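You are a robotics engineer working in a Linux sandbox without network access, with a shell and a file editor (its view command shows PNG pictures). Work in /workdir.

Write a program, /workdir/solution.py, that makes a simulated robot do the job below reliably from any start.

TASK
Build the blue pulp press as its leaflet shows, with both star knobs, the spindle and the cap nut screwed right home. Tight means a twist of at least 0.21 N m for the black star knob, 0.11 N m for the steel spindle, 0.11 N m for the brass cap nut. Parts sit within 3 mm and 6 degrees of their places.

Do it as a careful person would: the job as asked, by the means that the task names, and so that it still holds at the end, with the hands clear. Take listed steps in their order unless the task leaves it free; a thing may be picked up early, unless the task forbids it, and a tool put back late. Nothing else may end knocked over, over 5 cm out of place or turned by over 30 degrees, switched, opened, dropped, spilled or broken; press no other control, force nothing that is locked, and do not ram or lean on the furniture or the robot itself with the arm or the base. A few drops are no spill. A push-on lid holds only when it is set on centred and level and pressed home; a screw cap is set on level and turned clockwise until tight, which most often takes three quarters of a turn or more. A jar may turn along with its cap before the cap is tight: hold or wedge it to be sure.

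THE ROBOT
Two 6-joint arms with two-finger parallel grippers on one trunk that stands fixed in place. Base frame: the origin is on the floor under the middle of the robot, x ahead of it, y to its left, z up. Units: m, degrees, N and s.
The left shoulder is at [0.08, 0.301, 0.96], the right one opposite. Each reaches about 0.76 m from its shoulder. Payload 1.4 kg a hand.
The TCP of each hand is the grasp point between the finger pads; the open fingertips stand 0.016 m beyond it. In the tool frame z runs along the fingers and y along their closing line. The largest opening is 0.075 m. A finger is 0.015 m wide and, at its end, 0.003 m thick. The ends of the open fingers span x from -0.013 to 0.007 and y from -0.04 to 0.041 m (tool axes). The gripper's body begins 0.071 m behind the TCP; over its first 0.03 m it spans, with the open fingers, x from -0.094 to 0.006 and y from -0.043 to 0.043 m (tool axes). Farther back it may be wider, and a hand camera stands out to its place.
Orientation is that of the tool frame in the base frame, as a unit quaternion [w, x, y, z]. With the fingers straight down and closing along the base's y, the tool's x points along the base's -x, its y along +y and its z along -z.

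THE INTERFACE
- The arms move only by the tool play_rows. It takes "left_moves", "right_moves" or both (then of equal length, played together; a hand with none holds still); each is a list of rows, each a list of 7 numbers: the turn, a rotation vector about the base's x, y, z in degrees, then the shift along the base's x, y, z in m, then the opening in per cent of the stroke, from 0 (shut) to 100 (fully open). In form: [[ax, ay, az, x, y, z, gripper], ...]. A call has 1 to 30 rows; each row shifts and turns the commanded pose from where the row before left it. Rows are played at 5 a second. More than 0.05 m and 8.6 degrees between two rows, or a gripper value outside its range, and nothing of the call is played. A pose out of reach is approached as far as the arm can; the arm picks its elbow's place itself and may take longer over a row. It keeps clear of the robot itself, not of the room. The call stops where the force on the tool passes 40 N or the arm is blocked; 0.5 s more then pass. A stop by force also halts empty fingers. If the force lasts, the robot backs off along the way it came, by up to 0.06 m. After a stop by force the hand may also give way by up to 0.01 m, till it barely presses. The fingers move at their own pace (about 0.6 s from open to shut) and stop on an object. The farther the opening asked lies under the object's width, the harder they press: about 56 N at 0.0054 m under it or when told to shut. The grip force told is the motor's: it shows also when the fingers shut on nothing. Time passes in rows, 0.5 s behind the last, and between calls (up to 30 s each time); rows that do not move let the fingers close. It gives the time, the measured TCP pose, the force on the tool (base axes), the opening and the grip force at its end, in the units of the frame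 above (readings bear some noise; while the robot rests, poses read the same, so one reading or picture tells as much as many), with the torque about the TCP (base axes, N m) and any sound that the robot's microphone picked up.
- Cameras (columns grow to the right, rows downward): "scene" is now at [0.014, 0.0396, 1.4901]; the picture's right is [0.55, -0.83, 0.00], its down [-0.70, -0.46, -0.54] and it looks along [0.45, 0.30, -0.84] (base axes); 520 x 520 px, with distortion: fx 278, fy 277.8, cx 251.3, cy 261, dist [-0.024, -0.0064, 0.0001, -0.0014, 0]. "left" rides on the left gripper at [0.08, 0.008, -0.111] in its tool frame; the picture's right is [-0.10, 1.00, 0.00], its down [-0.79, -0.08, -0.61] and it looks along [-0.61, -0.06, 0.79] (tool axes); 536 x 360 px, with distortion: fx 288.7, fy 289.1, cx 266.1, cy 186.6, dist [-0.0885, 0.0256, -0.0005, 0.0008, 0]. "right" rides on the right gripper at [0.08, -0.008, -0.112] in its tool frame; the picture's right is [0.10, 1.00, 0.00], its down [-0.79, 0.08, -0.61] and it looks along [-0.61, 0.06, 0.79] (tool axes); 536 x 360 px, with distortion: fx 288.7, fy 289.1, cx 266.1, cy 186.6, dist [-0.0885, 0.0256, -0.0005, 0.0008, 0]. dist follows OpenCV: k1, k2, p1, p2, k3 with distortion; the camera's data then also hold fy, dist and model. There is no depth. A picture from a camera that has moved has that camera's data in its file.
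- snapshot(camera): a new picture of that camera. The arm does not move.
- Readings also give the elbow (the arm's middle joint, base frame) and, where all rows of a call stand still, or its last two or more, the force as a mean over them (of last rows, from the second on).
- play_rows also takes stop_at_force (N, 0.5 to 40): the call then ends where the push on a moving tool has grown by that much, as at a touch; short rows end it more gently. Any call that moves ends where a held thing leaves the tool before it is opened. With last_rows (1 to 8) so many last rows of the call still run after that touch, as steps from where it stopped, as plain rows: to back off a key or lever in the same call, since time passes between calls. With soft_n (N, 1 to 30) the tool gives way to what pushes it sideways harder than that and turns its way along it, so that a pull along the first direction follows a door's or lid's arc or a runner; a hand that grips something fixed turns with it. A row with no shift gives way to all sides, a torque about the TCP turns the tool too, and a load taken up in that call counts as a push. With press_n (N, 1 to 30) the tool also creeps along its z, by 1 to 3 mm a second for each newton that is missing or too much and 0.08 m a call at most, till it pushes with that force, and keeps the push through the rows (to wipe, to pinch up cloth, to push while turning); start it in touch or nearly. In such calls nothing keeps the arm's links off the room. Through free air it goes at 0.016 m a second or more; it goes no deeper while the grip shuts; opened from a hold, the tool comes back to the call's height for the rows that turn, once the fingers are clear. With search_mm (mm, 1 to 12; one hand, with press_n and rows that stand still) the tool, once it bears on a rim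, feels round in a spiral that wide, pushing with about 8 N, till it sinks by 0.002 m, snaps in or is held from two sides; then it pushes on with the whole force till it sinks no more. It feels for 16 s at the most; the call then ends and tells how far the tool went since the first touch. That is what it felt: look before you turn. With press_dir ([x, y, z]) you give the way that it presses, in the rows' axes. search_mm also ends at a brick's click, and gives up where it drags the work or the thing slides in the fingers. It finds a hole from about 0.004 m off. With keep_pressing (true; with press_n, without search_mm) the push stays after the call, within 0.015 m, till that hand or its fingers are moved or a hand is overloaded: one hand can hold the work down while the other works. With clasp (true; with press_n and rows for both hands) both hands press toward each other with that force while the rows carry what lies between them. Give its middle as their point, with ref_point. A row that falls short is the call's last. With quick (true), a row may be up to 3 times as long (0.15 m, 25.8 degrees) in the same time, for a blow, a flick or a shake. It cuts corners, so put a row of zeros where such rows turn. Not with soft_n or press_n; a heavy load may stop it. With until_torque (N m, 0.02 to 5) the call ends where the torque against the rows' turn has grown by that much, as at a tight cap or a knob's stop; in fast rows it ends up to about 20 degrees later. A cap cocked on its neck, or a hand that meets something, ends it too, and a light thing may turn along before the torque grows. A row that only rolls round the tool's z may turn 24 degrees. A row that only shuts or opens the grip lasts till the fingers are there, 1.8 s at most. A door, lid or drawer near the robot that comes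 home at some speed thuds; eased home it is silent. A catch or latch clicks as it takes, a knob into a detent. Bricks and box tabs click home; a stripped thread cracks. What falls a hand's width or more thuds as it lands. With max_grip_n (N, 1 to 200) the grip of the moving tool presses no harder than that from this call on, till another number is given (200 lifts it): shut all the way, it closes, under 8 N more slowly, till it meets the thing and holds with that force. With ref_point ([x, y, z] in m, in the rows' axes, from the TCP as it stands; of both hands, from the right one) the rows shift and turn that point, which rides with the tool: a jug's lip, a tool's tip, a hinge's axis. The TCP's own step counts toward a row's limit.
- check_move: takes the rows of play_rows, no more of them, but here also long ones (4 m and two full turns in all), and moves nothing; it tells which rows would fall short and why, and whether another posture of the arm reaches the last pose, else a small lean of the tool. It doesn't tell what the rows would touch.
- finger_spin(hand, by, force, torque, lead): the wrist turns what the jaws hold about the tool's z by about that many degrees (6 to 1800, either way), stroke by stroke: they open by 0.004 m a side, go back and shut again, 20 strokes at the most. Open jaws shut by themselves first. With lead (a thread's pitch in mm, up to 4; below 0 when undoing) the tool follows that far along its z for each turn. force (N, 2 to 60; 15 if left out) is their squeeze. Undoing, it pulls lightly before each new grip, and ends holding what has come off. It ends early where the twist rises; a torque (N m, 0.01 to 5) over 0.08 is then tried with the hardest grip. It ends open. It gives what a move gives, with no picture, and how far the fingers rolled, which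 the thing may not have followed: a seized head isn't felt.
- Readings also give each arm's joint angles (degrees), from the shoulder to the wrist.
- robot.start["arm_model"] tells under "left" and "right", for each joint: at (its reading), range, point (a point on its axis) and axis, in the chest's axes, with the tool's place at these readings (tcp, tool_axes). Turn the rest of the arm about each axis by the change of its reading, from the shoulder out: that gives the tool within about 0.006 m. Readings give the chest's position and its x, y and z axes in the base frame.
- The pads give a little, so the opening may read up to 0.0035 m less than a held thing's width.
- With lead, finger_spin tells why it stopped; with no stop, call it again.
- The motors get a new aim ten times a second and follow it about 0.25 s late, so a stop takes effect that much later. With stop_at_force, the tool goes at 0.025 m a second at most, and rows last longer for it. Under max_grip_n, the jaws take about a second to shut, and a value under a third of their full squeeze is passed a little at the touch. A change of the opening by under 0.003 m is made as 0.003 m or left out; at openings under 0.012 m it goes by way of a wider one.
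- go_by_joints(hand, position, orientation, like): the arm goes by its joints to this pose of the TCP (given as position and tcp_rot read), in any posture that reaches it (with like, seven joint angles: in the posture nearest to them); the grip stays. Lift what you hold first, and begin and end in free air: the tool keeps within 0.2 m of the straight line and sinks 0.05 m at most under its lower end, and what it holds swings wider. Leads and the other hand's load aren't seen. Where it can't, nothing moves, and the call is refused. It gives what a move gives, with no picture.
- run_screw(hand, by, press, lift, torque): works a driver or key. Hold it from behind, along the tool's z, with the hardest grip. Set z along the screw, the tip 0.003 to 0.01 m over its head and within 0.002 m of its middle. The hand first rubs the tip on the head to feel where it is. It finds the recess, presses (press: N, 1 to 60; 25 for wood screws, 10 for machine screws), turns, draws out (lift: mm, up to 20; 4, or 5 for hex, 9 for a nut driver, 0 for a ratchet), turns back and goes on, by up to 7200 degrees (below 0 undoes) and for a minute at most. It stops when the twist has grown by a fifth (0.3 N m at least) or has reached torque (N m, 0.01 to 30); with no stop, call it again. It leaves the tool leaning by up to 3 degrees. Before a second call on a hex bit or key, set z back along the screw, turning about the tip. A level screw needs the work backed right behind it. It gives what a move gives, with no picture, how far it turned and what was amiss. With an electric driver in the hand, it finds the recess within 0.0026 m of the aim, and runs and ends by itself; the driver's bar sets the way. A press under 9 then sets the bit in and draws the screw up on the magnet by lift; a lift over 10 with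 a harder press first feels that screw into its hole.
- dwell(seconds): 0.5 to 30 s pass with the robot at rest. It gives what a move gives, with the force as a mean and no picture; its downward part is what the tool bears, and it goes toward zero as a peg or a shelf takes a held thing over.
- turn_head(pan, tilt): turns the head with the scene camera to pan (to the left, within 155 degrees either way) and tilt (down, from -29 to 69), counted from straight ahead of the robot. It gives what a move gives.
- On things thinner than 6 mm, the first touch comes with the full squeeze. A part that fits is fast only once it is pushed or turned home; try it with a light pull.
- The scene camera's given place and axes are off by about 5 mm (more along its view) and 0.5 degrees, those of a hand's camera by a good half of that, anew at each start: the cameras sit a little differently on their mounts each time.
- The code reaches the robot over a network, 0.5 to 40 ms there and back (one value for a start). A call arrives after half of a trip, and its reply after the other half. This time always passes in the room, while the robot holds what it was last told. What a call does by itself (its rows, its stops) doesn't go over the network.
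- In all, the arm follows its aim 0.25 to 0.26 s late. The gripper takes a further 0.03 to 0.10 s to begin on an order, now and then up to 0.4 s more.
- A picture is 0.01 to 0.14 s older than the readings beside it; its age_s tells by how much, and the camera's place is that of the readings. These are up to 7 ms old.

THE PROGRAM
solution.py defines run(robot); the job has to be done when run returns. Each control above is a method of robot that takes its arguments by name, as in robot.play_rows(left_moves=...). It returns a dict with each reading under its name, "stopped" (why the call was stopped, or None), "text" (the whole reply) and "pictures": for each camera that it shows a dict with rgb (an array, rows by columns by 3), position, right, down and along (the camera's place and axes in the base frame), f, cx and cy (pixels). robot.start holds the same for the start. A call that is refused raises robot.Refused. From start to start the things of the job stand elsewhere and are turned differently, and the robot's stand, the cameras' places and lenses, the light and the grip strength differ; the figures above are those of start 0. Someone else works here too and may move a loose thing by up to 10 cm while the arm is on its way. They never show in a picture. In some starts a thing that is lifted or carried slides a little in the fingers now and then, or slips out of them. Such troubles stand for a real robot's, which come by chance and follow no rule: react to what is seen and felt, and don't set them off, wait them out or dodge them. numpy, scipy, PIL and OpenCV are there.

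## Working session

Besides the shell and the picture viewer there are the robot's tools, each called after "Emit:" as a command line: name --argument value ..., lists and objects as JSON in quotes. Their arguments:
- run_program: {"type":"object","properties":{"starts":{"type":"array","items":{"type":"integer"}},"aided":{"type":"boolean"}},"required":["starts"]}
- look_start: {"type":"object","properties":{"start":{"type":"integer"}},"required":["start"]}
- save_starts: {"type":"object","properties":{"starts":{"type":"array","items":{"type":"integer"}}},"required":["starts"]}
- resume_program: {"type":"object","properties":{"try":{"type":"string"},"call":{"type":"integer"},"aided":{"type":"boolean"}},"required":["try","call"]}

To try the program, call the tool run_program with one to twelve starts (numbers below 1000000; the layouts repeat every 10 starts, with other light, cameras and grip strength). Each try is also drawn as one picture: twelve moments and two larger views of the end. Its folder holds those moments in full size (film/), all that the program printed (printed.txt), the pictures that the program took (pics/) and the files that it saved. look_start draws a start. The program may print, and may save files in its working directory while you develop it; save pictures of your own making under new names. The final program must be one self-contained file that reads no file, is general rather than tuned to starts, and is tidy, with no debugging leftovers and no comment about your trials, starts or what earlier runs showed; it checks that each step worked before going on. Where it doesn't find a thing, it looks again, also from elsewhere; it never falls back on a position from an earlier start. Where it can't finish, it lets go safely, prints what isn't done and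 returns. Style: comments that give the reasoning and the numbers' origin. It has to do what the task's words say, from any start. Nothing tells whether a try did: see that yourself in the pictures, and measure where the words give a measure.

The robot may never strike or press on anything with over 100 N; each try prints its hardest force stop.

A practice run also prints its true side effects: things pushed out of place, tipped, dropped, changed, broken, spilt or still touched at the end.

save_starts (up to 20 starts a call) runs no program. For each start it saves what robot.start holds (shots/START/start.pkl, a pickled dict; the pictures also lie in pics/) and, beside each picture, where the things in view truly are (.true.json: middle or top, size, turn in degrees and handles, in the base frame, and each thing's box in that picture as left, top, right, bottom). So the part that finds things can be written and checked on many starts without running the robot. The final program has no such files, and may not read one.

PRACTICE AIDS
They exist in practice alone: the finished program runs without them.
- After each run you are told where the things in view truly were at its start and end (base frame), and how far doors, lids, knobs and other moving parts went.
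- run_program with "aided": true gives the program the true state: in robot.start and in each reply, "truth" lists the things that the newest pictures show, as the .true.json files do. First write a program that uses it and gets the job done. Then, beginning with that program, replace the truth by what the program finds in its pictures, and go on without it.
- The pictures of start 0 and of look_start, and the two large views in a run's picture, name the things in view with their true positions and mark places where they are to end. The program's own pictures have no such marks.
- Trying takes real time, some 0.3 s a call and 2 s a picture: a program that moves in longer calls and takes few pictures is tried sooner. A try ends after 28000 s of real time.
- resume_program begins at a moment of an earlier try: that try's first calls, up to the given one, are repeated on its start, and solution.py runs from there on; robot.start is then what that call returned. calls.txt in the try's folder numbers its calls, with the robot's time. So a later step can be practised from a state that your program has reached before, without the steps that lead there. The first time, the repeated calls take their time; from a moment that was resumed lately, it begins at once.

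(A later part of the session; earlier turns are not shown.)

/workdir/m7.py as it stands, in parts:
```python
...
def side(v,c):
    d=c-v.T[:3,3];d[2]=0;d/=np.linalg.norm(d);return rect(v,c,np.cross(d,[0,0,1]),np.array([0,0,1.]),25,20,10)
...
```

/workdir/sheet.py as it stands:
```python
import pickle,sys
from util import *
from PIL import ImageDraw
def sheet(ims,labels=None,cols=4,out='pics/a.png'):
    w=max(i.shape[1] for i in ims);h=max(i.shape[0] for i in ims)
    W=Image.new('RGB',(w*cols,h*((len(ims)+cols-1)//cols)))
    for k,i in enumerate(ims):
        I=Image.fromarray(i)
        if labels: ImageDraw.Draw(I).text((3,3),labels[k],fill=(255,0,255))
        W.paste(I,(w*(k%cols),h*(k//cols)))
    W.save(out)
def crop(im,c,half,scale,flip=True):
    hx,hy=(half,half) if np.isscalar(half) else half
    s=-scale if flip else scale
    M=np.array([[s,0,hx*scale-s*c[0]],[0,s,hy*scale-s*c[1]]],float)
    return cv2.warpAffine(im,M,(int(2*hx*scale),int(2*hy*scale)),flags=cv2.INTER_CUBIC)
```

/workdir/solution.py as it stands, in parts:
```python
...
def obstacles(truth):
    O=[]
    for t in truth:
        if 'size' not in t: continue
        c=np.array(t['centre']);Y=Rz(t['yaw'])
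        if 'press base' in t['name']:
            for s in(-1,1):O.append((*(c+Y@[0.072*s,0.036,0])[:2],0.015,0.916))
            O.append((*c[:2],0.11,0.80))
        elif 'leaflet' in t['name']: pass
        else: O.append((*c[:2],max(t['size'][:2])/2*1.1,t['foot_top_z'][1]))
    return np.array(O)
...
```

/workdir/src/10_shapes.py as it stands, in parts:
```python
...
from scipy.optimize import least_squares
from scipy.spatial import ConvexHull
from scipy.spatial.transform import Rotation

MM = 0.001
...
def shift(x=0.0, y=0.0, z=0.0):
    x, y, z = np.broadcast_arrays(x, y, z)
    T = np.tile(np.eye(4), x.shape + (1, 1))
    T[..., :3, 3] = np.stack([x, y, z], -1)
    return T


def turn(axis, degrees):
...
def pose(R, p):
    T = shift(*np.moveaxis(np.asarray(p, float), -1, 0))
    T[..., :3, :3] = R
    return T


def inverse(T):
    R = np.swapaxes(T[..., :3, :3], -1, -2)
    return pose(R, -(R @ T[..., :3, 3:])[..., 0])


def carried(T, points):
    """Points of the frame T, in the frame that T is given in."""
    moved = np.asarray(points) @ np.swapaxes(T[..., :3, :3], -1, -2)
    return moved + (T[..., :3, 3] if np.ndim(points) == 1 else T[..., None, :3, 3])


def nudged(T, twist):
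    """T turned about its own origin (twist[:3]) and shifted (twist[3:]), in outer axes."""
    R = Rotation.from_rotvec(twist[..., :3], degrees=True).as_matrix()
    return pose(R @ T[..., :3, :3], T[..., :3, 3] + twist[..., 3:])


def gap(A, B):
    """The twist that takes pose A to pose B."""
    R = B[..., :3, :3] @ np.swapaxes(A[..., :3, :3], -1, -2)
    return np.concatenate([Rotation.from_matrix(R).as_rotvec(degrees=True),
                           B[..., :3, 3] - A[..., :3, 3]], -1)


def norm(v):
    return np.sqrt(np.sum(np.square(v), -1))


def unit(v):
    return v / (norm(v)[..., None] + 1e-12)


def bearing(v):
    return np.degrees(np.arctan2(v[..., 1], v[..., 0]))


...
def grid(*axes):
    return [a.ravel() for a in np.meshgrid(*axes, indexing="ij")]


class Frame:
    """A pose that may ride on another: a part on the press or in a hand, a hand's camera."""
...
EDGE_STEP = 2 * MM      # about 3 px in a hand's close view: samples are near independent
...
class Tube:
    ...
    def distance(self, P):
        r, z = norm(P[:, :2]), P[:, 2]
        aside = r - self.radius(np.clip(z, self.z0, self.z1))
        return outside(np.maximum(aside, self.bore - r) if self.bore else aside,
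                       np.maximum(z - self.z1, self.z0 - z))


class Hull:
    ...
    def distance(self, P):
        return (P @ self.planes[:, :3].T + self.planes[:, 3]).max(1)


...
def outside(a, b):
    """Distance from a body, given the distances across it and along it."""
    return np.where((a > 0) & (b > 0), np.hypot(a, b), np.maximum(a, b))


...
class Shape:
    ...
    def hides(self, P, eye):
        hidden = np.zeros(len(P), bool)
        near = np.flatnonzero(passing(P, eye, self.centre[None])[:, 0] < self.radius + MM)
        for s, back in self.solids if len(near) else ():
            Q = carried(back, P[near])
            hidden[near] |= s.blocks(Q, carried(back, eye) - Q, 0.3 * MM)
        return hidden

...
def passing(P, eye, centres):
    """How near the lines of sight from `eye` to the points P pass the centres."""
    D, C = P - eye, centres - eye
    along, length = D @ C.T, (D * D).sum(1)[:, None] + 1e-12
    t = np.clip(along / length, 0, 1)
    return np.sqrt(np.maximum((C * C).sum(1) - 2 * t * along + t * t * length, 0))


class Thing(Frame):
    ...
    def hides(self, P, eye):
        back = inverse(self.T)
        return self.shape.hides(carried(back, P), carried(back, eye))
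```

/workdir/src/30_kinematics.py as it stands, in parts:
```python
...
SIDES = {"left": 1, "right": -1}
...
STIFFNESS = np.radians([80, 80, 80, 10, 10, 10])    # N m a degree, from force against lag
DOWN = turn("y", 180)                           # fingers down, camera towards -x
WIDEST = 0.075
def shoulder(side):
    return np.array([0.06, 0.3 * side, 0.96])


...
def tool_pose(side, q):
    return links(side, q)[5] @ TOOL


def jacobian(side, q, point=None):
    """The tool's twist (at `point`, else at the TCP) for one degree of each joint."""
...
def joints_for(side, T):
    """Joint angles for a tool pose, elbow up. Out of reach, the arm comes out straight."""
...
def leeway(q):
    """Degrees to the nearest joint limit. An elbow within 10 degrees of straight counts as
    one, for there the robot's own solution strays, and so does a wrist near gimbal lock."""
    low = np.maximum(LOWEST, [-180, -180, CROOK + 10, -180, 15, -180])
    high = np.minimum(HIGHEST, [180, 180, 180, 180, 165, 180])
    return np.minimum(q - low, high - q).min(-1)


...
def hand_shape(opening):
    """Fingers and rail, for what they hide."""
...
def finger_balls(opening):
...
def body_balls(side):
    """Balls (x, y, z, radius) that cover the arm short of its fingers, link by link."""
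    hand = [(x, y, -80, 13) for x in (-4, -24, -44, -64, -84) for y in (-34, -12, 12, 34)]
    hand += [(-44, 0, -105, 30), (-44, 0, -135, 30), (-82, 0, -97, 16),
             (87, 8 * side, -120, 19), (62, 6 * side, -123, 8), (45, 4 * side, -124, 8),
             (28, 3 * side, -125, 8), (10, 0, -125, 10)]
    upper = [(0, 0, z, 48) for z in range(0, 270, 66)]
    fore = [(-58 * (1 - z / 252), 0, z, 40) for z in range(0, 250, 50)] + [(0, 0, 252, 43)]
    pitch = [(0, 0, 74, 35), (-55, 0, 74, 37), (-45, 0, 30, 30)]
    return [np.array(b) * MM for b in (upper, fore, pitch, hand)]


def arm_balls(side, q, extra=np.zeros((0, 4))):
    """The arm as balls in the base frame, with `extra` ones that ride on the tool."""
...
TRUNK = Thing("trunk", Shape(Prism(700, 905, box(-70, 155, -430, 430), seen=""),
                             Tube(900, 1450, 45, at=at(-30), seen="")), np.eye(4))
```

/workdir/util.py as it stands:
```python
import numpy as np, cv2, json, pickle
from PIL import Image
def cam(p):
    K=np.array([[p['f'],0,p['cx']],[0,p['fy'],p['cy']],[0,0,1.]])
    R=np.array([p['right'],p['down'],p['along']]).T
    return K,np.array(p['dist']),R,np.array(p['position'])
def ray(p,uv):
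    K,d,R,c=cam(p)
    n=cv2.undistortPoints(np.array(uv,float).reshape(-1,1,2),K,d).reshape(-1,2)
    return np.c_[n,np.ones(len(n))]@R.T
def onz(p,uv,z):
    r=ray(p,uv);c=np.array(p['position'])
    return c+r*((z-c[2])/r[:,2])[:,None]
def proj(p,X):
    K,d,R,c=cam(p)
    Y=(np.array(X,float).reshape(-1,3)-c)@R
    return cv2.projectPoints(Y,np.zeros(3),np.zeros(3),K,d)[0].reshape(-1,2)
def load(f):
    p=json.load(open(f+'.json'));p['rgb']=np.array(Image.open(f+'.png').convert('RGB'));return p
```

```bash
cd /workdir && cat > src/40_vision.py <<'E'


# --------------------------------------------------------------------------- pictures

class View:
    """A picture, the frame of its camera, and the hands and arms that stood in its way."""

    def __init__(self, picture, camera, hands, balls):
        self.rgb, self.camera, self.hands, self.balls = picture["rgb"], camera, hands, balls
        self.focal = np.array([picture["f"], picture["fy"]])
        self.middle = np.array([picture["cx"], picture["cy"]])
        self.lens = picture["dist"]
        self.size = np.array(self.rgb.shape[1::-1])
        self.slope = slopes(self.rgb)

    @property
    def eye(self):
        return self.camera.T[:3, 3]

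    def project(self, P):
        """Pixels of points; those behind the camera or far aside land outside the picture."""
        C = carried(inverse(self.camera.T), P)
        xy = C[..., :2] / np.maximum(C[..., 2:], 1e-6)
        x, y, rr = xy[..., 0], xy[..., 1], np.square(xy).sum(-1)
        k1, k2, p1, p2, k3 = self.lens
        bent = (xy * (1 + rr * (k1 + rr * (k2 + rr * k3)))[..., None]
                + np.stack([2 * p1 * x * y + p2 * (rr + 2 * x * x),
                            2 * p2 * x * y + p1 * (rr + 2 * y * y)], -1))
        return np.where((rr < 2.2)[..., None], bent * self.focal + self.middle, -99.0)

    def inside(self, uv):
        return ((uv > 3) & (uv < self.size - 4)).all(-1)

    def shows(self, P, things):
        """Which of the points are in the picture with nothing in front of them."""
        shown = self.inside(self.project(P))
        shown[shown] = in_sight(P[shown], self.eye, self.hands + list(things), self.balls)
        return shown

    def edges(self, thing, things):
        """A thing's visible edge points, their pixels, the normals there, and how much each
        counts: samples that lie within 3 px of each other tell nothing new."""
        T = thing.T
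        P, tangent = thing.shape.edges(carried(inverse(T), self.eye))
        P, tangent = carried(T, P), tangent @ T[:3, :3].T
        shown = self.shows(P, things)
        P, tangent = P[shown], tangent[shown]
        uv = self.project(P)
        along = (self.project(P + 0.1 * EDGE_STEP * tangent) - uv) * 10
        return P, uv, unit(along)[:, ::-1] * [-1, 1], np.minimum(norm(along) / 3, 1)

    def contrast(self, uv, normal):
        """The colour's slope across and along the expected edges."""
        gx, gy = (sampled(g, uv) for g in self.slope)
        nx, ny = normal[..., :1], normal[..., 1:]
        return norm(gx * nx + gy * ny), norm(gx * ny - gy * nx)

    def match(self, uv, normal, reach):
        """Offset to the best edge within `reach` px along each normal, and its clearness."""
        offsets = np.arange(-reach, reach + 0.01, 0.5)
        a, b = self.contrast(uv[:, None] + offsets[:, None] * normal[:, None], normal[:, None])
        peak = np.zeros(a.shape, bool)
        peak[:, 1:-1] = (a[:, 1:-1] > a[:, :-2]) & (a[:, 1:-1] >= a[:, 2:])
        merit = (peak & (a > 1.5 * b)) * np.minimum(a, CLEAR_EDGE)
        merit = merit * np.exp(-2 * (offsets / reach) ** 2)
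        i, j = np.arange(len(uv)), merit.argmax(1).clip(1, len(offsets) - 2)
        before, top, after = a[i, j - 1], a[i, j], a[i, j + 1]
        summit = 0.25 * (before - after) / np.minimum(before - 2 * top + after, -1e-9)
        found = merit[i, j] > 0
        return (np.where(found, offsets[j] + summit, 0),
                found * np.clip((top - FAINT_EDGE) / (CLEAR_EDGE - FAINT_EDGE), 0, 1))


# Slopes as a share of the local brightness for each px: the cameras' grain stays under the
# first figure, and the outline of a white part on the white table reaches about half the second.
FAINT_EDGE, CLEAR_EDGE = 0.02, 0.09


def slopes(rgb):
    smooth = cv2.GaussianBlur(rgb.astype(np.float32), (0, 0), 0.7)
    level = cv2.GaussianBlur(smooth.mean(2), (0, 0), 3)[..., None] + 30
    return [cv2.Scharr(smooth, -1, *d) / (32 * level) for d in ((1, 0), (0, 1))]


def sampled(image, uv):
    """An image's values at a table of pixels."""
    return cv2.remap(image, uv.astype(np.float32), None, cv2.INTER_LINEAR)


def in_sight(P, eye, things, balls):
    clear = (passing(P, eye, balls[:, :3]) > balls[:, 3]).all(1)
    for thing in things:
        clear[clear] = ~thing.hides(P[clear], eye)
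    return clear


def spread(turns=(0, 0, 0), shifts=(0, 0, 0)):
    """How far a frame may be off: one column of twist for each unit of its prior."""
    return np.diag(np.r_[np.broadcast_to(turns, 3), np.broadcast_to(shifts, 3) * MM])


def fit(views, subjects, things, freedom, reaches=(8, 8, 5, 5, 3, 3, 2, 2)):
    """Moves the frames in `freedom` till the subjects' edges lie on those of the pictures.

    `things` may hide them. Returns the share of each subject's edges that was found, the
    length of edge in view (in samples), and each frame's remaining covariance.
    """
    ends = np.cumsum([A.shape[1] for A in freedom.values()])
    blocks = {frame: slice(end - A.shape[1], end)
              for (frame, A), end in zip(freedom.items(), ends)}
    state = np.zeros(ends[-1])
    for reach in reaches:
        rows, offsets, weights = [np.zeros((0, len(state)))], [[]], [[]]
        found, in_view = dict.fromkeys(subjects, 0), dict.fromkeys(subjects, 1e-9)
        for view, thing in itertools.product(views, subjects):
            P, uv, normal, share = view.edges(thing, things)
            if len(P) == 0:
                continue
            offset, clear = view.match(uv, normal, reach)
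            found[thing] += share @ ((np.abs(offset) < 1) * np.minimum(4 * clear, 1))
            in_view[thing] += share.sum()
            pull = np.stack([((view.project(P + 1e-5 * e) - uv) * normal).sum(1) / 1e-5
                             for e in np.eye(3)], 1)
            J = np.zeros((len(P), len(state)))
            for sign, chain in ((1, thing.chain()), (-1, view.camera.chain())):
                for frame in (f for f in chain if f in freedom):
                    lever = np.radians(np.cross(P - frame.T[:3, 3], pull))
                    J[:, blocks[frame]] += sign * np.c_[lever, pull] @ freedom[frame]
            rows.append(J), offsets.append(offset), weights.append(share * clear)
        J, offset, weight = map(np.concatenate, (rows, offsets, weights))
        step = np.zeros(len(state))
        for _ in range(4):
            w = weight / (1 + ((offset - J @ step) / (reach / 4)) ** 2)
            information = J.T @ (J * w[:, None]) + np.eye(len(state))
            step = np.linalg.solve(information, J.T @ (w * offset) - state)
        state += step
        changes = {f: inverse(f.T) @ nudged(f.T, A @ step[blocks[f]]) for f, A in freedom.items()}
        for frame, change in changes.items():
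            frame.local = frame.local @ change
    doubt = np.linalg.inv(information)
    return ({t: found[t] / in_view[t] for t in subjects}, in_view,
            {f: A @ doubt[blocks[f], blocks[f]] @ A.T for f, A in freedom.items()})


def hunt(views, subjects, things, frame, twists):
    """Gives `frame` the one of many small twists that lays most edges on the pictures'."""
    motions = nudged(frame.T, twists) @ inverse(frame.T)
    merit = np.zeros(len(twists))
    for view in views:
        riding = frame in view.camera.chain()
        for thing in subjects:
            P, _, normal, share = view.edges(thing, things)
            every = max(1, len(P) // 120)
            if len(P):
                uv = view.project(carried(inverse(motions) if riding else motions, P[::every]))
                a, b = view.contrast(uv, normal[None, ::every])
                merit += every * np.clip(a - b, 0, CLEAR_EDGE / 2) @ share[::every]
    frame.T = nudged(frame.T, twists[merit.argmax()])


def twist_grid(*directions):
    """All sums of multiples: each direction is (twist, how many times either way)."""
    counts = grid(*[np.arange(-n, n + 1) for _, n in directions])
    return sum(np.outer(c, twist) for c, (twist, _) in zip(counts, directions))


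def turning(axis, degrees, about=np.zeros(3)):
    """A small turn as a twist; `about` is its centre, from the frame's origin."""
    return degrees * np.r_[axis, np.radians(np.cross(about, axis))]


def sliding(axis, mm):
    return np.r_[0, 0, 0, np.asarray(axis) * mm * MM]
E
cat > src/50_arm.py <<'E'


# ----------------------------------------------------------------------- moving an arm

class Mishap(Exception):
    """A step went wrong in a way that a fresh attempt may put right."""


class Arm:
    """One arm, driven joint by joint.

    The robot follows rows of tool poses, but its errors belong to the joints: each reads a
    fixed angle wrong (`offset`) and trails its aim by its friction. So all motion is planned
    in true joint angles, and the aim leads each moving joint by the lag that it will have.
    """

    def __init__(self, robot, name):
        self.robot, self.name, self.side = robot, name, SIDES[name]
        self.offset, self.held = np.zeros(6), None
        self.learnt = np.zeros((2, 6))      # lag beyond the usual, going down and going up
        self.way = np.ones(6)
        self.read(robot.start)
        self.aim, self.asked = self.reading, self.opening
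        self.mount = inverse(self.hand.T) @ camera_pose(robot.start["pictures"][name])

    def read(self, reply):
        w, x, y, z = reply[self.name + "_tcp_rot"]
        T = pose(Rotation.from_quat([x, y, z, w]).as_matrix(), reply[self.name + "_position"])
        self.reading = joints_for(self.side, T)
        self.opening = max(reply[self.name + "_grip_width"], 0)
        self.renew()

    def renew(self):
        """A new frame for the hand, so that earlier pictures keep theirs."""
        self.q = self.reading + self.offset
        self.hand = Frame(tool_pose(self.side, self.q))
        if self.held:
            self.held.parent = self.hand

    def joints(self, T):
        return joints_for(self.side, T)

    def leeway(self, q):
        return leeway(q - self.offset)

    def lead(self, q, way):
        """Degrees by which the aim must lead joints that move `way` (1 or -1 each).
        The shoulder's friction grows with its load, that is with the reach."""
        reach = norm((tool_pose(self.side, q)[:3, 3] - shoulder(self.side))[:2])
        friction = np.array([0.45, 0.3 + 3.2 * reach, 1.25, 0.9, 0.9, 0.9])
        return way * friction + np.where(way > 0, self.learnt[1], self.learnt[0])

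    def play(self, aims, rest=0, **options):
        """Sends aims (joint angles as read) as rows, split to stay within a row's limits."""
        grip, rows = 100 * self.asked / WIDEST, []
        poses = tool_pose(self.side, np.array([self.aim, *aims]))
        for step in gap(poses[:-1], poses[1:]) if len(aims) else ():
            n = 1 + int(max(norm(step[:3]) / 8.5, norm(step[3:]) / 0.049))
            rows += [[*(step / n), grip]] * n
        rows += [[0] * 6 + [grip]] * rest
        calls = -(-len(rows) // 30)
        for i in range(calls):
            part = rows[i * len(rows) // calls:(i + 1) * len(rows) // calls]
            reply = self.robot.play_rows(**{self.name + "_moves": part}, **options)
            self.read(reply)
            if reply["stopped"]:
                self.aim = self.reading
                raise Mishap(f"the {self.name} arm stopped: {reply['stopped']}")
        if len(aims):
            self.aim = aims[-1]

    def aims_along(self, path, push=np.zeros(6)):
        """The aims for a path of true angles. A joint with under 0.06 degrees to go is left
        alone, as friction holds it best. `push` is the twist and force to bear on the work."""
        aims, aim, reached = [], self.aim, self.q
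        for q in path:
            moves = np.abs(q - reached) > 0.06
            self.way = np.where(moves, np.sign(q - reached), self.way)
            effort = jacobian(self.side, q).T @ np.r_[push[:3], np.degrees(push[3:])] / STIFFNESS
            aim = np.where(moves, q - self.offset + self.lead(q, self.way) + effort, aim)
            reached = np.where(moves, q, reached)
            aims.append(aim)
        return aims

    def paced(self, corners, pace):
        """Rows through the corners that start and end gently. At a pace of 1 the fastest
        row takes the hand 35 mm or turns a joint 7 degrees."""
        Q = np.array([self.q, *corners])
        steps = np.diff(Q, axis=0)
        travel = [norm(jacobian(self.side, q + d / 2)[3:] @ d) for q, d in zip(Q, steps)]
        cost = np.maximum(np.array(travel) / 0.035, np.abs(steps).max(1) / 7) + 1e-6
        run = np.r_[0, np.cumsum(cost)]
        t = np.linspace(0, 1, 3 + int(1.5 * run[-1] / pace))[1:]
        return np.stack([np.interp(run[-1] * t * t * (3 - 2 * t), run, q) for q in Q.T], 1)

    def move(self, corners, pace=1.0, free=True, rest=3, **options):
        """Moves through joint angles. In free air, what is left over teaches the lags."""
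        path = self.paced(corners, pace)
        lately = path[-1] - (path[-5] if len(path) > 4 else self.q)
        self.play(self.aims_along(path), rest, **options)
        if free:
            self.learn(path[-1], lately * self.way > 0.4, 0.6)

    def learn(self, goal, joints, gain):
        miss = np.clip(goal - self.q, -1.5, 1.5) * joints
        self.learnt[(self.way > 0).astype(int), np.arange(6)] += gain * miss

    def line(self, goal):
        """Joint angles along a straight line from here to a tool pose."""
        twist = gap(self.hand.T, goal)
        n = 2 + int(max(norm(twist[3:]) / 0.01, norm(twist[:3]) / 4))
        return self.joints(nudged(self.hand.T, np.outer(np.linspace(0, 1, n)[1:], twist)))

    def grip(self, opening, force=200):
        self.asked = min(opening, WIDEST)
        self.play([], 2, max_grip_n=force)

    def riders(self, opening=None):
        """Balls for the fingers and for what they hold, in the tool's frame."""
        balls = finger_balls(self.opening if opening is None else opening)
        if self.held:
            skin = carried(self.held.local, self.held.shape.skin)
            balls = np.r_[balls, np.c_[skin, np.zeros(len(skin))]]
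        return balls


def camera_pose(picture):
    axes = np.array([picture["right"], picture["down"], picture["along"]]).T
    return pose(Rotation.from_matrix(axes).as_matrix(), picture["position"])
E
sed -i 's/from scipy.spatial import ConvexHull$/from scipy.sparse.csgraph import dijkstra\nfrom scipy.spatial import ConvexHull, cKDTree/' src/10_shapes.py
cat > src/60_room.py <<'E'


# ------------------------------------------------------------ finding a way through the room

ROOMY = 0.025       # clearance on the way: at speed the hand strays by a good centimetre
PARKED = np.array([0, -35, 100, 80, 90, 0.0])   # folded over the shoulder, out of all views


class Room:
    """What stands where, and how the arms get about between it."""

    def __init__(self, robot):
        self.robot = robot
        self.arms = [Arm(robot, name) for name in SIDES]
        self.head = Frame(camera_pose(robot.start["pictures"]["scene"]))
        self.things, self.clutter = [], None
        self.table = 0.74           # a usual table; the first pictures measure it
        self.surveyed = False
        self.dice = np.random.default_rng(0)

    def other(self, arm):
        return self.arms[arm is self.arms[0]]

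    def look(self, arm=None):
        """A picture from an arm's hand, or else from the head."""
        name = arm.name if arm else "scene"
        picture = self.robot.snapshot(camera=name)["pictures"][name]
        return View(picture, Frame(arm.mount, arm.hand) if arm else self.head,
                    *self.in_the_way(arm))

    def in_the_way(self, looking):
        hands, balls = [TRUNK], [np.zeros((0, 4))]
        for arm in self.arms:
            hands.append(Thing("hand", hand_shape(arm.opening), np.eye(4), arm.hand))
            if arm is not looking:
                centres, radii = arm_balls(arm.side, arm.q)
                balls.append(np.c_[centres, radii + 3 * MM])
        return hands, np.concatenate(balls)

    def clearance(self, arm, Q, riders, ignore=(), alone=False):
        """The room round the arm at each of the joint angles Q, up to ROOMY."""
        centres, radii = arm_balls(arm.side, Q, riders)
        P, r = centres.reshape(-1, 3), np.tile(radii, len(Q))
        # Till the table has been surveyed, anything up to the rods' height may stand on it.
        # After that its height is known better than any thing's place, hence the 4 mm.
        floor = self.table + (-4 * MM if self.surveyed else ROD_TOP * MM)
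        room = np.minimum(P[:, 2] - floor - r, ROOMY)
        for thing in self.things + [TRUNK]:
            if thing is not arm.held and thing not in ignore:
                T, shape = thing.T, thing.shape
                near = norm(P - carried(T, shape.centre)) < shape.radius + r + room
                if near.any():
                    room[near] = np.minimum(
                        room[near], shape.distance(carried(inverse(T), P[near])) - r[near])
        if self.clutter:
            low = P[:, 2] - r < self.clutter.maxes[2] + ROOMY
            room[low] = np.minimum(room[low], self.clutter.query(
                P[low], distance_upper_bound=0.08)[0] - r[low] - 5 * MM)
        if not alone:
            # 20 mm more for the other arm, or the robot would take avoiding action itself.
            other = self.other(arm)
            C, R = arm_balls(other.side, other.q, finger_balls(other.opening)[::3])
            near = (np.abs(P - P.clip(C.min(0), C.max(0))).max(1) < r + 0.09)
            room[near] = np.minimum(room[near], (cdist(P[near], C) - R).min(1) - r[near] - 0.02)
        return room.reshape(len(Q), -1).min(1)

    def route(self, arm, goal):
        """Corners of a clear path to the joint angles `goal`, or None. Detours are drawn at
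        random, upwards and towards the shoulder only: no picture vouches for the far side."""
        riders, ends = arm.riders(), np.array([arm.q, goal])
        tips = tool_pose(arm.side, ends)[:, :3, 3]
        tight = self.clearance(arm, ends, riders)

        def clear(Q):
            # Near an end in a tight spot, the room has only to grow with the distance.
            away = cdist(tool_pose(arm.side, Q)[:, :3, 3], tips)
            need = np.minimum((tight - 2 * MM + 0.25 * away).min(1), ROOMY - MM)
            return self.clearance(arm, Q, riders) >= need

        def passable(a, b):
            n = 3 + int(np.abs(b - a) @ [0.5, 0.5, 0.4, 0.25, 0.2, 0.15] / 0.7)
            Q = np.linspace(a, b, n)
            return clear(Q[2::5]).all() and clear(Q).all()

        if passable(*ends):
            return [goal]
        n = 400
        T = tool_pose(arm.side, ends[0] + self.dice.uniform(-0.6, 1.6, (n, 1)).clip(0, 1)
                      * (ends[1] - ends[0]))
        swing = turn("z", bearing(T[:, :3, 3] - shoulder(arm.side)))[:, :3, :3]
        step = self.dice.uniform([-1, -0.4, -0.1], [0.1, 0.4, 1], (n, 3))
        step *= self.dice.uniform(0.03, 0.25, (n, 1))
        T[:, :3, 3] += (swing @ step[..., None])[..., 0]
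        Q = arm.joints(T)
        Q = Q[arm.leeway(Q) > 4]
        Q = np.r_[ends, Q[clear(Q)][:120], [PARKED + [q[0], 0, 0, 0, 0, 0] for q in ends]]
        length = cdist(*[Q * [1, 1, 0.8, 0.5, 0.4, 0.3]] * 2) + 3
        checked = set()
        for _ in range(600):
            before = dijkstra(length, indices=0, return_predecessors=True)[1]
            if before[1] < 0:
                break
            nodes = [1]
            while nodes[0] != 0:
                nodes.insert(0, before[nodes[0]])
            for a, b in zip(nodes, nodes[1:]):
                if (a, b) not in checked and not passable(Q[a], Q[b]):
                    length[a, b] = length[b, a] = np.inf
                    break
                checked.add((a, b))
            else:
                return list(Q[nodes[1:]])
        return None

    def travel(self, arm, goal):
        corners = self.route(arm, goal)
        if corners is None and self.park(self.other(arm)):
            corners = self.route(arm, goal)
        if corners is None:
            raise Mishap(f"no clear way for the {arm.name} arm")
        aims = []
        for corner in corners:
            arm.move([corner], 0.7 if arm.held else 1, rest=3 * (corner is corners[-1]))

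    def park(self, arm):
        """Folds an arm away; tells whether it moved."""
        corners = np.abs(arm.q - PARKED).max() > 5 and self.route(arm, PARKED)
        for corner in corners or ():
            arm.move([corner], rest=0, free=False)
        return bool(corners)

    def vantages(self, arm, target, near, far, n=3000):
        """Random clear joint angles from which the hand's camera faces a point, with the
        cameras' poses. The point lies above the fingertips in the picture, or between them."""
        draw = lambda low, high: self.dice.uniform(low, high, n)
        heading = bearing(target - shoulder(arm.side)) + draw(-80, 80)
        T = (turn("z", heading) @ turn("y", -draw(-20, 65)) @ turn("x", draw(-15, 15)) @ DOWN)
        up = draw(-0.1, 0.45)
        ray = unit(np.c_[draw(-1, 1) * np.where(up > 0.25, 0.35, 0.08), -up, np.ones(n)])
        T[:, :3, 3] = target - (T @ arm.mount @ shift(*(ray.T * draw(near, far))))[:, :3, 3]
        Q = arm.joints(T)
        Q = Q[(arm.leeway(Q) > 6) & (Q[:, 1] > PARKED[1] - 10)][:400]
        Q = Q[self.clearance(arm, Q, arm.riders()) >= ROOMY - MM] if len(Q) else Q
        return Q, tool_pose(arm.side, Q) @ arm.mount
E
sed -i 's/^from scipy.spatial.transform import Rotation/from scipy.spatial.distance import cdist\nfrom scipy.spatial.transform import Rotation/' src/10_shapes.py
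sed -i 's/upper = \[(0, 0, z, 48) for z in range(0, 270, 66)\]/upper = [(0, 0, z, 48) for z in (150, 205, 264)]/' src/30_kinematics.py
sed -i '/        aims = \[\]$/{N;/for corner in corners:/s/        aims = \[\]\n//}' src/60_room.py; grep -n "aims" src/60_room.py
```

```text
(no output)
```

```bash
cd /workdir && cat > build.py <<'E'
"""build.py [dev file ...]: joins src/ (and dev files) into solution.py"""
import glob,sys,os
def source(): return ''.join(open(f).read() for f in sorted(glob.glob('/workdir/src/*.py')))
if __name__=='__main__':
    s=source()+''.join('\n\n'+open(f).read() for f in sys.argv[1:])
    compile(s,'solution.py','exec');open('/workdir/solution.py','w').write(s);print(len(s.split('\n')),'lines')
E
cat > off.py <<'E'
"""offline helpers: from off import *"""
import sys,types,pickle,json,glob,time,os
import build
_m=types.ModuleType('solution');sys.modules['solution']=_m
open('/tmp/joined.py','w').write(build.source())
exec(compile(build.source(),'/tmp/joined.py','exec'),_m.__dict__)
globals().update({k:v for k,v in _m.__dict__.items() if not k.startswith('__')})
from sheet import sheet,crop
np.set_printoptions(suppress=True,precision=2,linewidth=170)
class Still:
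    def __init__(s,n): s.start=pickle.load(open(f'/workdir/shots/{n}/start.pkl','rb'))
    def snapshot(s,camera): return s.start
def true_things(T):
    out=[]
    for t in T:
        n=t['name'].split()[-1]
        if n not in SHAPES: continue
        c=np.array(t['centre']);Y=turn('z',t.get('yaw',0)+0.)
        if n=='spindle' and t.get('tilt',0)>30: P=shift(*c)@Y@turn('y',-t['tilt'])@at(z=-43)
        else:
            z=t['foot_top_z'][0] if 'foot_top_z' in t else c[2]-SHAPES[n].centre[2]
            P=shift(c[0],c[1],z)@Y@at(y={'base':29.5,'dish':14}.get(n,0))
        out.append(Thing(n,SHAPES[n],P))
    return out
def shot_truth(n):
    th={}
    for c in ['scene','left','right']:
        for t in json.load(open(f'/workdir/shots/{n}/pics/000_{c}.true.json'))['things']: th[(t['name'],tuple(t['centre']))]=t
    return list(th.values())
def overlay(v,subjects,things,sc=2,gamma=0.75,box=None):
    im=cv2.resize((255*(v.rgb/255.)**gamma).astype(np.uint8),None,fx=sc,fy=sc,interpolation=cv2.INTER_CUBIC)
    for t in subjects:
        P,uv,n,sh=v.edges(t,things)
        if not len(P):continue
        d,w=v.match(uv,n,2)
        for p,ok in zip(uv,(abs(d)<1)&(w>0.1)):
            x,y=((p+.5)*sc-.5).round().astype(int);im[y:y+1+(sc>2),x:x+1+(sc>2)]=(0,255,0) if ok else (255,0,0)
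    if box is not None:
        c=((v.project(box[0])+.5)*sc).astype(int);h=int(box[1]*sc);im=cv2.getRectSubPix(im,(2*h,2*h),(float(c[0]),float(c[1])))
    return im
E
cat > c1.py <<'E'
from off import *
pts={'base':[(50,30,11),(-50,-35,11),(0,0,53),(60,-35,11),(20,10,53)],'yoke':[(40,0,18),(-40,0,18),(30,0,18),(-55,0,18)],'ram':[(20,0,8),(-20,0,8),(0,20,8),(0,-20,8),(0,0,50)],'holder':[(15,0,7),(-15,0,7),(0,-30,7),(15,-50,7)],
'knob':[(8,0,20),(-8,0,20),(0,8,20),(0,0,14)],'nut':[(0,0,10),(3,0,8),(-3,0,8),(0,3,10)],'wheel':[(36,0,7),(-36,0,7),(0,36,7),(0,-36,7),(0,0,10)],'disc':[(20,0,14),(-20,0,14),(0,20,14)],'cup':[(0,0,20),(5,0,10)],'dish':[(20,0,4),(-20,0,4),(0,20,4)],'basket':[(0,0,30),(10,0,40)],'pillar':[(0,0,40),(0,0,30),(0,0,50)],'spindle':[(0,0,44),(0,0,20)]}
res={}
for s in range(20):
    room=Room(Still(s));v=room.look();th=true_things(shot_truth(s))
    fit([v],th,th,{room.head:spread(0.5,5)},(4,4,3,2))
    c=np.mean([t.T[:3,3] for t in th],0);x,y=grid(np.arange(-.15,.15,.01),np.arange(-.25,.25,.01));P=np.c_[x+c[0],y+c[1],0.74+0*x];P=P[v.shows(P,th)]
    col=sampled(v.rgb,v.project(P)[None])[0];white=np.percentile(col,70,axis=0)
    g=np.hypot(norm(v.slope[0]),norm(v.slope[1]))
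    print(s,white,np.percentile(sampled(g,v.project(P)[None]),[30,50,70])*100)
    for t in th:
        P=carried(t.T,np.array(pts[t.name])*MM);P=P[v.shows(P,[o for o in th if o is not t])]
        if len(P):res.setdefault(t.name,[]).append(np.median(sampled(v.rgb,v.project(P)[None])[0],0)/white)
for n,a in res.items():
    a=np.array(a);l=np.log(a+.02);f=np.c_[a.mean(1),l[:,0]-l[:,2],l[:,1]-(l[:,0]+l[:,2])/2];print('%-8s'%n,len(a),'bright,warm,green: min',f.min(0),'med',np.median(f,0),'max',f.max(0))
E
python3 c1.py
```

```text
0 [143. 146. 138.] [1.93 2.96 5.53]
1 [217.5 209.  184. ] [1.69 2.79 4.36]
2 [188. 179. 158.] [1.64 3.21 7.  ]
3 [204. 192. 169.] [2.1  3.81 8.48]
4 [206. 200. 176.] [2.03 3.46 7.58]
5 [183. 174. 165.] [1.77 2.81 4.55]
6 [249. 249. 242.] [1.56 2.92 4.65]
7 [191. 190. 169.] [1.45 2.49 4.73]
8 [187. 180. 163.] [2.15 4.02 7.4 ]
9 [165. 165. 149.] [1.82 3.21 6.3 ]
10 [205. 194. 172.] [1.61 3.07 5.66]
11 [188. 178. 156.] [2.22 3.76 8.5 ]
12 [187. 184. 166.] [2.11 3.85 8.61]
13 [196. 181. 151.] [2.   3.89 8.  ]
14 [204. 195. 176.] [1.4  2.88 6.57]
15 [207. 196. 180.] [1.88 3.18 6.75]
16 [201. 198. 182.] [1.69 3.12 7.04]
17 [185. 184. 164.] [1.39 2.43 4.55]
18 [194. 176. 155.] [1.47 2.75 5.44]
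19 [163. 163. 147.] [1.6  2.96 6.46]
dish     20 bright,warm,green: min [ 0.5  -0.09  0.02] med [ 0.67 -0.06  0.05] max [ 0.77 -0.03  0.1 ]
disc     20 bright,warm,green: min [ 0.8  -0.03 -0.01] med [ 1.09 -0.    0.  ] max [1.15 0.01 0.04]
ram      17 bright,warm,green: min [0.63 0.39 0.03] med [0.67 0.6  0.07] max [0.85 0.72 0.12]
pillar   34 bright,warm,green: min [ 0.42 -0.06 -0.01] med [0.66 0.01 0.01] max [0.84 0.24 0.04]
yoke     20 bright,warm,green: min [ 0.24 -0.74  0.03] med [ 0.43 -0.64  0.06] max [ 0.46 -0.57  0.15]
knob     27 bright,warm,green: min [ 0.14 -0.1   0.01] med [ 0.21 -0.04  0.04] max [0.27 0.09 0.14]
spindle  19 bright,warm,green: min [ 0.45 -0.08 -0.03] med [ 0.68 -0.01  0.01] max [1.08 0.39 0.06]
nut      9 bright,warm,green: min [0.63 0.49 0.16] med [0.73 0.69 0.21] max [0.86 0.94 0.3 ]
base     9 bright,warm,green: min [ 0.3  -0.8   0.02] med [ 0.41 -0.69  0.06] max [ 0.44 -0.59  0.09]
holder   7 bright,warm,green: min [0.61 0.52 0.07] med [0.71 0.58 0.07] max [0.73 0.64 0.09]
wheel    16 bright,warm,green: min [ 0.27  0.74 -0.45] med [ 0.36  0.99 -0.37] max [ 0.42  1.12 -0.3 ]
cup      13 bright,warm,green: min [ 0.65 -0.01 -0.01] med [ 0.78  0.01 -0.  ] max [0.83 0.04 0.01]
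basket   14 bright,warm,green: min [ 0.33 -0.04 -0.01] med [ 0.65  0.01 -0.  ] max [0.72 0.04 0.01]
```

```bash
cd /workdir && cat > src/45_search.py <<'E'


# ------------------------------------------------------------ finding things on the table

# Ranges of brightness, warmth (log red over blue) and greenness, with the table as white.
MATERIALS = {
    "blue": ((0.15, 0.6), (-1.1, -0.4), (-0.05, 0.22)),
    "wood": ((0.4, 1.05), (0.35, 0.95), (-0.02, 0.14)),
    "brass": ((0.3, 1.3), (0.45, 2.5), (0.14, 0.8)),
    "red": ((0.15, 0.55), (0.6, 1.7), (-0.8, -0.22)),
    "black": ((-1, 0.35), (-0.25, 0.25), (-0.12, 0.18)),
    "steel": ((0.25, 0.9), (-0.2, 0.25), (-0.05, 0.14)),
    "white": ((0.55, 1.5), (-0.12, 0.12), (-0.06, 0.06)),
    "plain": ((0.4, 2), (-0.22, 0.3), (-0.1, 0.1)),
}
MADE_OF = dict(base="blue", yoke="blue", holder="wood", ram="wood", nut="brass", wheel="red",
               knob="black", cup="white", disc="white", dish="steel", basket="steel",
               pillar="steel", spindle="steel")


def tints(view, centre):
    """A picture's brightness, warmth and greenness against the table round `centre`."""
    x, y = grid(*[np.linspace(-0.3, 0.3, 40)] * 2)
    P = centre + np.c_[x, y, 0 * x]
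    smooth = cv2.GaussianBlur(view.rgb.astype(np.float32), (0, 0), 0.8)
    uv = view.project(P[view.shows(P, [])])
    seen = sampled(smooth, uv[None])[0] if len(uv) > 50 else smooth.reshape(-1, 3)
    seen = seen[np.argsort(seen.sum(1))]
    rgb = smooth / np.median(seen[int(0.55 * len(seen)):int(0.9 * len(seen))], 0)
    r, g, b = np.log(rgb + 0.02).transpose(2, 0, 1)
    return np.dstack([rgb.mean(2), r - b, g - (r + b) / 2])


def likeness(tint, material):
    """1 inside a material's ranges, fading to 0 just outside."""
    low, high = np.array(MATERIALS[material], np.float32).T
    return np.clip(1 - (np.maximum(low - tint, tint - high) / [0.08, 0.1, 0.04]).max(-1), 0, 1)


def innards(shape):
    """Points well inside a shape: from any side they show its colour."""
    low, high = shape.skin.min(0), shape.skin.max(0)
    P = np.random.default_rng(0).uniform(low, high, (4000, 3))
    depth = -shape.distance(P)
    return P[depth > min(0.5 * depth.max(), 3 * MM)][:40]


class Chart:
    """Pictures laid on level planes over the table and averaged. An edge or a colour stays
    sharp only on the plane at its own height, so a shape can be slid over all of them."""

    CELL = 2 * MM

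    def __init__(self, views, origin, size):
        self.views, self.origin = views, origin
        self.cells = (np.array(size) / (4 * self.CELL)).astype(int) * 4
        self.tints = [tints(v, origin[:3, 3]) for v in views]
        self.open = [self.unblocked(v) for v in views]
        self.layers = {}

    def place(self, i, j, z=0.0):
        """The pose of cell (i, j), which counts along the origin's x and y."""
        middle = (self.cells - 1) / 2
        return self.origin @ shift((i - middle[0]) * self.CELL, (j - middle[1]) * self.CELL, z)

    def unblocked(self, view):
        """Where in a picture the robot is not in its own way."""
        u, v = grid(*[np.arange(2, n, 4.0) for n in view.size])
        lens = np.c_[np.diag(view.focal), view.middle]
        xy = cv2.undistortPoints(np.c_[u, v][:, None], np.r_[lens, [[0, 0, 1]]], view.lens)[:, 0]
        rays = unit(np.c_[xy, np.ones(len(xy))]) @ view.camera.T[:3, :3].T
        far = (view.eye[2] - self.origin[2, 3]) / np.maximum(-rays[:, 2:], 0.2)
        clear = in_sight(view.eye + rays * far, view.eye, view.hands, view.balls)
        clear = cv2.erode(np.float32(clear.reshape(len(set(u)), -1).T), np.ones((3, 3)),
                          borderValue=0)
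        return cv2.resize(clear, tuple(view.size))

    def laid(self, z):
        """For each picture, its pixels on the plane at height z and how much they count."""
        i, j = np.meshgrid(*[np.arange(1.5, n, 4) for n in self.cells], indexing="ij")
        P = self.place(i, j, z)[..., :3, 3]
        for view, clear in zip(self.views, self.open):
            uv = view.project(P).astype(np.float32)
            sight = view.eye - P
            detail = view.focal[0] * MM * np.sqrt(np.abs(sight[..., 2]) / norm(sight) ** 3)
            weight = cv2.erode(np.float32(sampled(clear, uv) * np.minimum(detail, 0.8)),
                               np.ones((3, 3)))
            yield [cv2.resize(a, tuple(self.cells[::-1])) for a in (uv, weight)]

    def layer(self, z, material=None):
        """At z mm: the share of pictures that show a material, or else their edges, as
        complex numbers whose angle is twice that of the edge's normal."""
        if (z, material) not in self.layers:
            total, weights = 0, 0.05
            for view, tint, (uv, weight) in zip(self.views, self.tints, self.laid(z * MM)):
                if material:
                    value = likeness(sampled(tint, uv), material)
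                else:
                    gy, gx = slopes(sampled(view.rgb, uv))
                    xx, yy, xy = (cv2.GaussianBlur((a * b).sum(2), (0, 0), 0.7)
                                  for a, b in ((gx, gx), (gy, gy), (gx, gy)))
                    value = (xx - yy + 2j * xy) / (xx + yy + (2 * FAINT_EDGE) ** 2)
                total, weights = total + value * weight, weights + weight
            self.layers[z, material] = total / weights
        return self.layers[z, material]

    def slide(self, cells, P, factors, step, material=None):
        """For each cell, the mean of the layers at points P from it, times their factors."""
        total = 0
        for p, factor in zip(P, factors):
            layer = self.layer(step * int(round(p[2] / MM / step)), material)
            i, j = (cells + np.rint(p[:2] / self.CELL).astype(int)).T
            total = total + layer[i.clip(0, self.cells[0] - 1), j.clip(0, self.cells[1] - 1)] * factor
        return np.real(total) / len(P)

    def candidates(self, name, rest, yaws, count):
        """The likeliest poses of a part that rests as in `rest`, turned by one of the yaws."""
        shape, material = SHAPES[name], MADE_OF[name]
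        above = carried(inverse(rest), carried(rest, shape.centre) + [0, 0, 1])
        P, tangent = shape.edges(above)
        keep = ~shape.hides(P, above) & (np.abs(tangent @ rest[2, :3]) < 0.4)
        every = 1 + keep.sum() // 100
        P, tangent, inner = P[keep][::every], tangent[keep][::every], innards(shape)
        # Only cells with the right colour near them are worth trying.
        colour = self.layer(12 * int(round(carried(rest, inner)[:, 2].mean() / MM / 12)), material)
        span = np.ones((1 + 2 * int(min(shape.radius, 0.04) / self.CELL),) * 2)
        cells = np.argwhere(cv2.dilate(np.float32(colour > 0.4), span))
        merit = np.zeros((len(yaws), len(cells)))
        for k, T in enumerate(turn("z", np.array(yaws, float)) @ rest):
            hue = self.slide(cells, carried(T, inner[:12]), np.ones(12), 12, material)
            fair = hue > 0.25
            factors = -np.exp(-2j * np.radians(bearing(tangent @ T[:3, :3].T)))
            merit[k, fair] = self.slide(cells[fair], carried(T, P), factors, 4) * (0.5 + hue[fair])
        best, found = merit.max(0, initial=0), []
        while len(found) < count and best.max(initial=0) > 0.05:
            k = best.argmax()
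            found.append(self.place(*cells[k]) @ turn("z", yaws[merit[:, k].argmax()]) @ rest)
            best[norm(cells - cells[k]) * self.CELL < 15 * MM] = 0
        return found

    def colour_share(self, thing, things):
        """How much of a thing has its material's colour, where it is in sight."""
        P, shares = carried(thing.T, innards(thing.shape)), [[0]]
        for view, tint in zip(self.views, self.tints):
            uv = view.project(P[view.shows(P, things)])
            if len(uv):
                shares.append(likeness(sampled(tint, uv[None])[0], MADE_OF[thing.name]))
        return np.concatenate(shares).mean()
E
cat > c2.py <<'E'
from off import *
for s in range(20):
    t0=time.time()
    room=Room(Still(s));v=room.look();th=true_things(shot_truth(s))
    ch=Chart([v],shift(0.48,0,0.74),(0.8,1.4))
    out=[]
    for T in ch.candidates('base',np.eye(4),range(-180,180,5),2):
        b=Thing('base',SHAPES['base'],T)
        f,n,c=fit([v],[b],[b],{b:spread((0,0,3),(5,5,10))},(4,3,3,2,2))
        tb=[t for t in th if t.name=='base']
        out.append((round(f[b],2),int(n[b]),round(ch.colour_share(b,[]),2),gap(tb[0].T,b.T)[2:]*[1,1e3,1e3,1e3] if tb else b.T[:3,3]))
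    print(s,out,round(time.time()-t0,1))
E
python3 c2.py
```

```text
0 [(np.float64(0.68), 206, np.float64(0.95), array([-0.19, -4.71,  5.69,  0.49])), (np.float64(0.37), 231, np.float64(0.76), array([  9.46, -24.45,  -2.32,   7.78]))] 1.4
1 [(np.float64(0.63), 245, np.float64(0.96), array([ 0.22,  3.03,  2.27, -3.49])), (np.float64(0.36), 244, np.float64(0.9), array([ 80.26, -10.98,  11.12,   0.7 ]))] 1.6
2 [(np.float64(0.66), 255, np.float64(0.95), array([ 0.56, -0.07,  0.73])), (np.float64(0.43), 263, np.float64(0.93), array([ 0.55, -0.06,  0.74]))] 1.6
3 [(np.float64(0.63), 253, np.float64(0.96), array([ 0.51, -0.07,  0.74])), (np.float64(0.42), 253, np.float64(0.93), array([ 0.5 , -0.07,  0.74]))] 1.5
4 [(np.float64(0.65), 284, np.float64(0.98), array([ 0.52, -0.02,  0.74])), (np.float64(0.44), 284, np.float64(0.93), array([ 0.51, -0.01,  0.74]))] 1.7
5 [(np.float64(0.61), 226, np.float64(0.97), array([ 0.07, 10.73,  8.2 , -1.35])), (np.float64(0.43), 243, np.float64(0.92), array([-5.4 ,  2.79,  1.66,  0.39]))] 1.6
6 [(np.float64(0.18), 274, np.float64(0.17), array([   0.61, -181.93, -154.34,    0.38])), (np.float64(0.17), 223, np.float64(0.28), array([ -50.86, -134.07,   -5.49,   -0.55]))] 0.9
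7 [(np.float64(0.63), 195, np.float64(0.97), array([ 0.04,  3.73, 11.25, -1.18])), (np.float64(0.36), 230, np.float64(0.81), array([71.88, -9.97, 16.03,  0.27]))] 1.5
8 [(np.float64(0.64), 242, np.float64(0.95), array([ 0.56, -0.12,  0.74])), (np.float64(0.38), 244, np.float64(0.93), array([ 0.55, -0.12,  0.74]))] 1.6
9 [(np.float64(0.67), 243, np.float64(0.96), array([ 0.13,  5.84,  0.22, -5.  ])), (np.float64(0.34), 229, np.float64(0.9), array([73.79, -8.95, -9.31,  1.93]))] 1.5
10 [(np.float64(0.63), 262, np.float64(0.95), array([-0.23, 10.16, -3.47, -0.66])), (np.float64(0.39), 265, np.float64(0.88), array([ -2.94,   1.94, -15.15,   3.99]))] 1.6
11 [(np.float64(0.65), 233, np.float64(0.95), array([ 0.52, -0.12,  0.74])), (np.float64(0.32), 218, np.float64(0.9), array([ 0.51, -0.11,  0.74]))] 1.6
12 [(np.float64(0.63), 226, np.float64(0.95), array([ 0.56, -0.07,  0.74])), (np.float64(0.42), 233, np.float64(0.93), array([ 0.55, -0.06,  0.74]))] 1.6
13 [(np.float64(0.62), 262, np.float64(0.95), array([ 0.52, -0.06,  0.74])), (np.float64(0.43), 268, np.float64(0.93), array([ 0.51, -0.06,  0.74]))] 1.5
14 [(np.float64(0.66), 276, np.float64(0.98), array([ 0.52, -0.02,  0.74])), (np.float64(0.46), 276, np.float64(0.93), array([ 0.51, -0.01,  0.74]))] 1.6
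15 [(np.float64(0.67), 272, np.float64(0.98), array([ 0.51, -0.02,  0.74])), (np.float64(0.35), 265, np.float64(0.87), array([ 0.49, -0.01,  0.74]))] 1.5
16 [(np.float64(0.72), 274, np.float64(0.98), array([0.51, 0.14, 0.73])), (np.float64(0.32), 259, np.float64(0.83), array([0.49, 0.14, 0.74]))] 1.6
17 [(np.float64(0.63), 187, np.float64(0.97), array([ 0.33,  6.71, 10.13,  1.73])), (np.float64(0.35), 214, np.float64(0.85), array([69.02, -4.32, 18.68,  1.55]))] 1.4
18 [(np.float64(0.69), 256, np.float64(0.95), array([ 0.57, -0.12,  0.74])), (np.float64(0.43), 256, np.float64(0.93), array([ 0.56, -0.11,  0.74]))] 1.5
19 [(np.float64(0.61), 157, np.float64(0.94), array([ 0.48, -1.74, -7.7 ,  2.45])), (np.float64(0.3), 184, np.float64(0.82), array([ 74.36, -13.55, -15.73,   4.3 ]))] 1.2
```

```bash
cd /workdir && python3 - <<'E'
exec(open('c1.py').read().split('res={}')[0])
for s in (6,16):
    room=Room(Still(s));v=room.look();th=true_things(shot_truth(s));ti=tints(v,np.array([0.48,0,0.74]))
    fit([v],th,th,{room.head:spread(0.5,5)},(4,4,3,2))
    for t in th:
        P=carried(t.T,np.array(pts[t.name])*MM);P=P[v.shows(P,[o for o in th if o is not t])]
        if len(P):print(s,t.name,np.median(sampled(ti,v.project(P)[None])[0],0),np.median(sampled(v.rgb,v.project(P)[None])[0],0))
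ims=[]
for s in range(20):
    st=Still(s).start
    print(s,[ (round(float((st['pictures'][c]['rgb'].min(2)>240).mean()),2),int(np.percentile(st['pictures'][c]['rgb'].mean(2),90))) for c in('scene','left','right')])
st=Still(6).start
sheet([st['pictures'][c]['rgb'] for c in('scene','left','right')],cols=3)
E
```

```text
6 cup [ 0.89 -0.01 -0.01] [203. 203. 200.]
6 dish [ 0.78 -0.07  0.03] [170. 182. 178.]
6 disc [ 1.04 -0.01  0.01] [231. 234. 224.]
6 basket [ 0.39 -0.03 -0.  ] [80. 81. 81.]
6 ram [0.73 0.54 0.09] [215. 170. 115.]
6 pillar [ 0.91 -0.02  0.  ] [202. 206. 203.]
6 pillar [0.57 0.   0.03] [130. 133. 126.]
6 yoke [ 0.44 -0.59  0.05] [ 70. 101. 127.]
6 spindle [ 0.96 -0.01 -0.  ] [220. 221. 218.]
6 holder [0.79 0.54 0.07] [226.5 184.5 125. ]
6 base [ 0.36 -0.58  0.04] [ 57.5  82.5 105. ]
16 cup [ 0.84  0.01 -0.  ] [162. 158. 145.]
16 dish [ 0.62 -0.07  0.08] [112. 122. 109.]
16 disc [ 1.19 -0.02  0.  ] [217. 216. 199.]
16 basket [ 0.65 -0.   -0.  ] [121.  117.5 108. ]
16 ram [0.72 0.56 0.08] [179. 136.  80.]
16 pillar [ 0.77 -0.02  0.01] [143. 143. 132.]
16 pillar [ 0.58 -0.01  0.03] [109. 111. 100.]
16 yoke [ 0.48 -0.62  0.06] [ 63.   91.  108.5]
16 spindle [ 0.97 -0.03 -0.  ] [196.5 196.  186.5]
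16 holder [0.72 0.57 0.08] [175.5 139.5  87. ]
0 [(0.0, 164), (0.0, 172), (0.0, 162)]
1 [(0.04, 217), (0.02, 215), (0.0, 214)]
2 [(0.0, 180), (0.0, 183), (0.01, 214)]
3 [(0.01, 209), (0.03, 223), (0.0, 212)]
4 [(0.01, 212), (0.0, 172), (0.0, 198)]
5 [(0.01, 200), (0.01, 216), (0.0, 188)]
6 [(0.13, 252), (0.0, 211), (0.02, 209)]
7 [(0.01, 176), (0.0, 175), (0.0, 188)]
8 [(0.0, 178), (0.0, 190), (0.0, 183)]
9 [(0.0, 153), (0.02, 199), (0.0, 152)]
10 [(0.03, 207), (0.0, 195), (0.0, 189)]
11 [(0.0, 168), (0.0, 168), (0.0, 178)]
12 [(0.0, 181), (0.01, 226), (0.0, 200)]
13 [(0.0, 195), (0.02, 222), (0.02, 222)]
14 [(0.0, 202), (0.0, 218), (0.0, 207)]
15 [(0.0, 204), (0.0, 184), (0.0, 222)]
16 [(0.0, 211), (0.0, 211), (0.0, 188)]
17 [(0.0, 194), (0.0, 206), (0.0, 184)]
18 [(0.0, 180), (0.0, 189), (0.0, 197)]
19 [(0.0, 153), (0.0, 184), (0.0, 165)]
```

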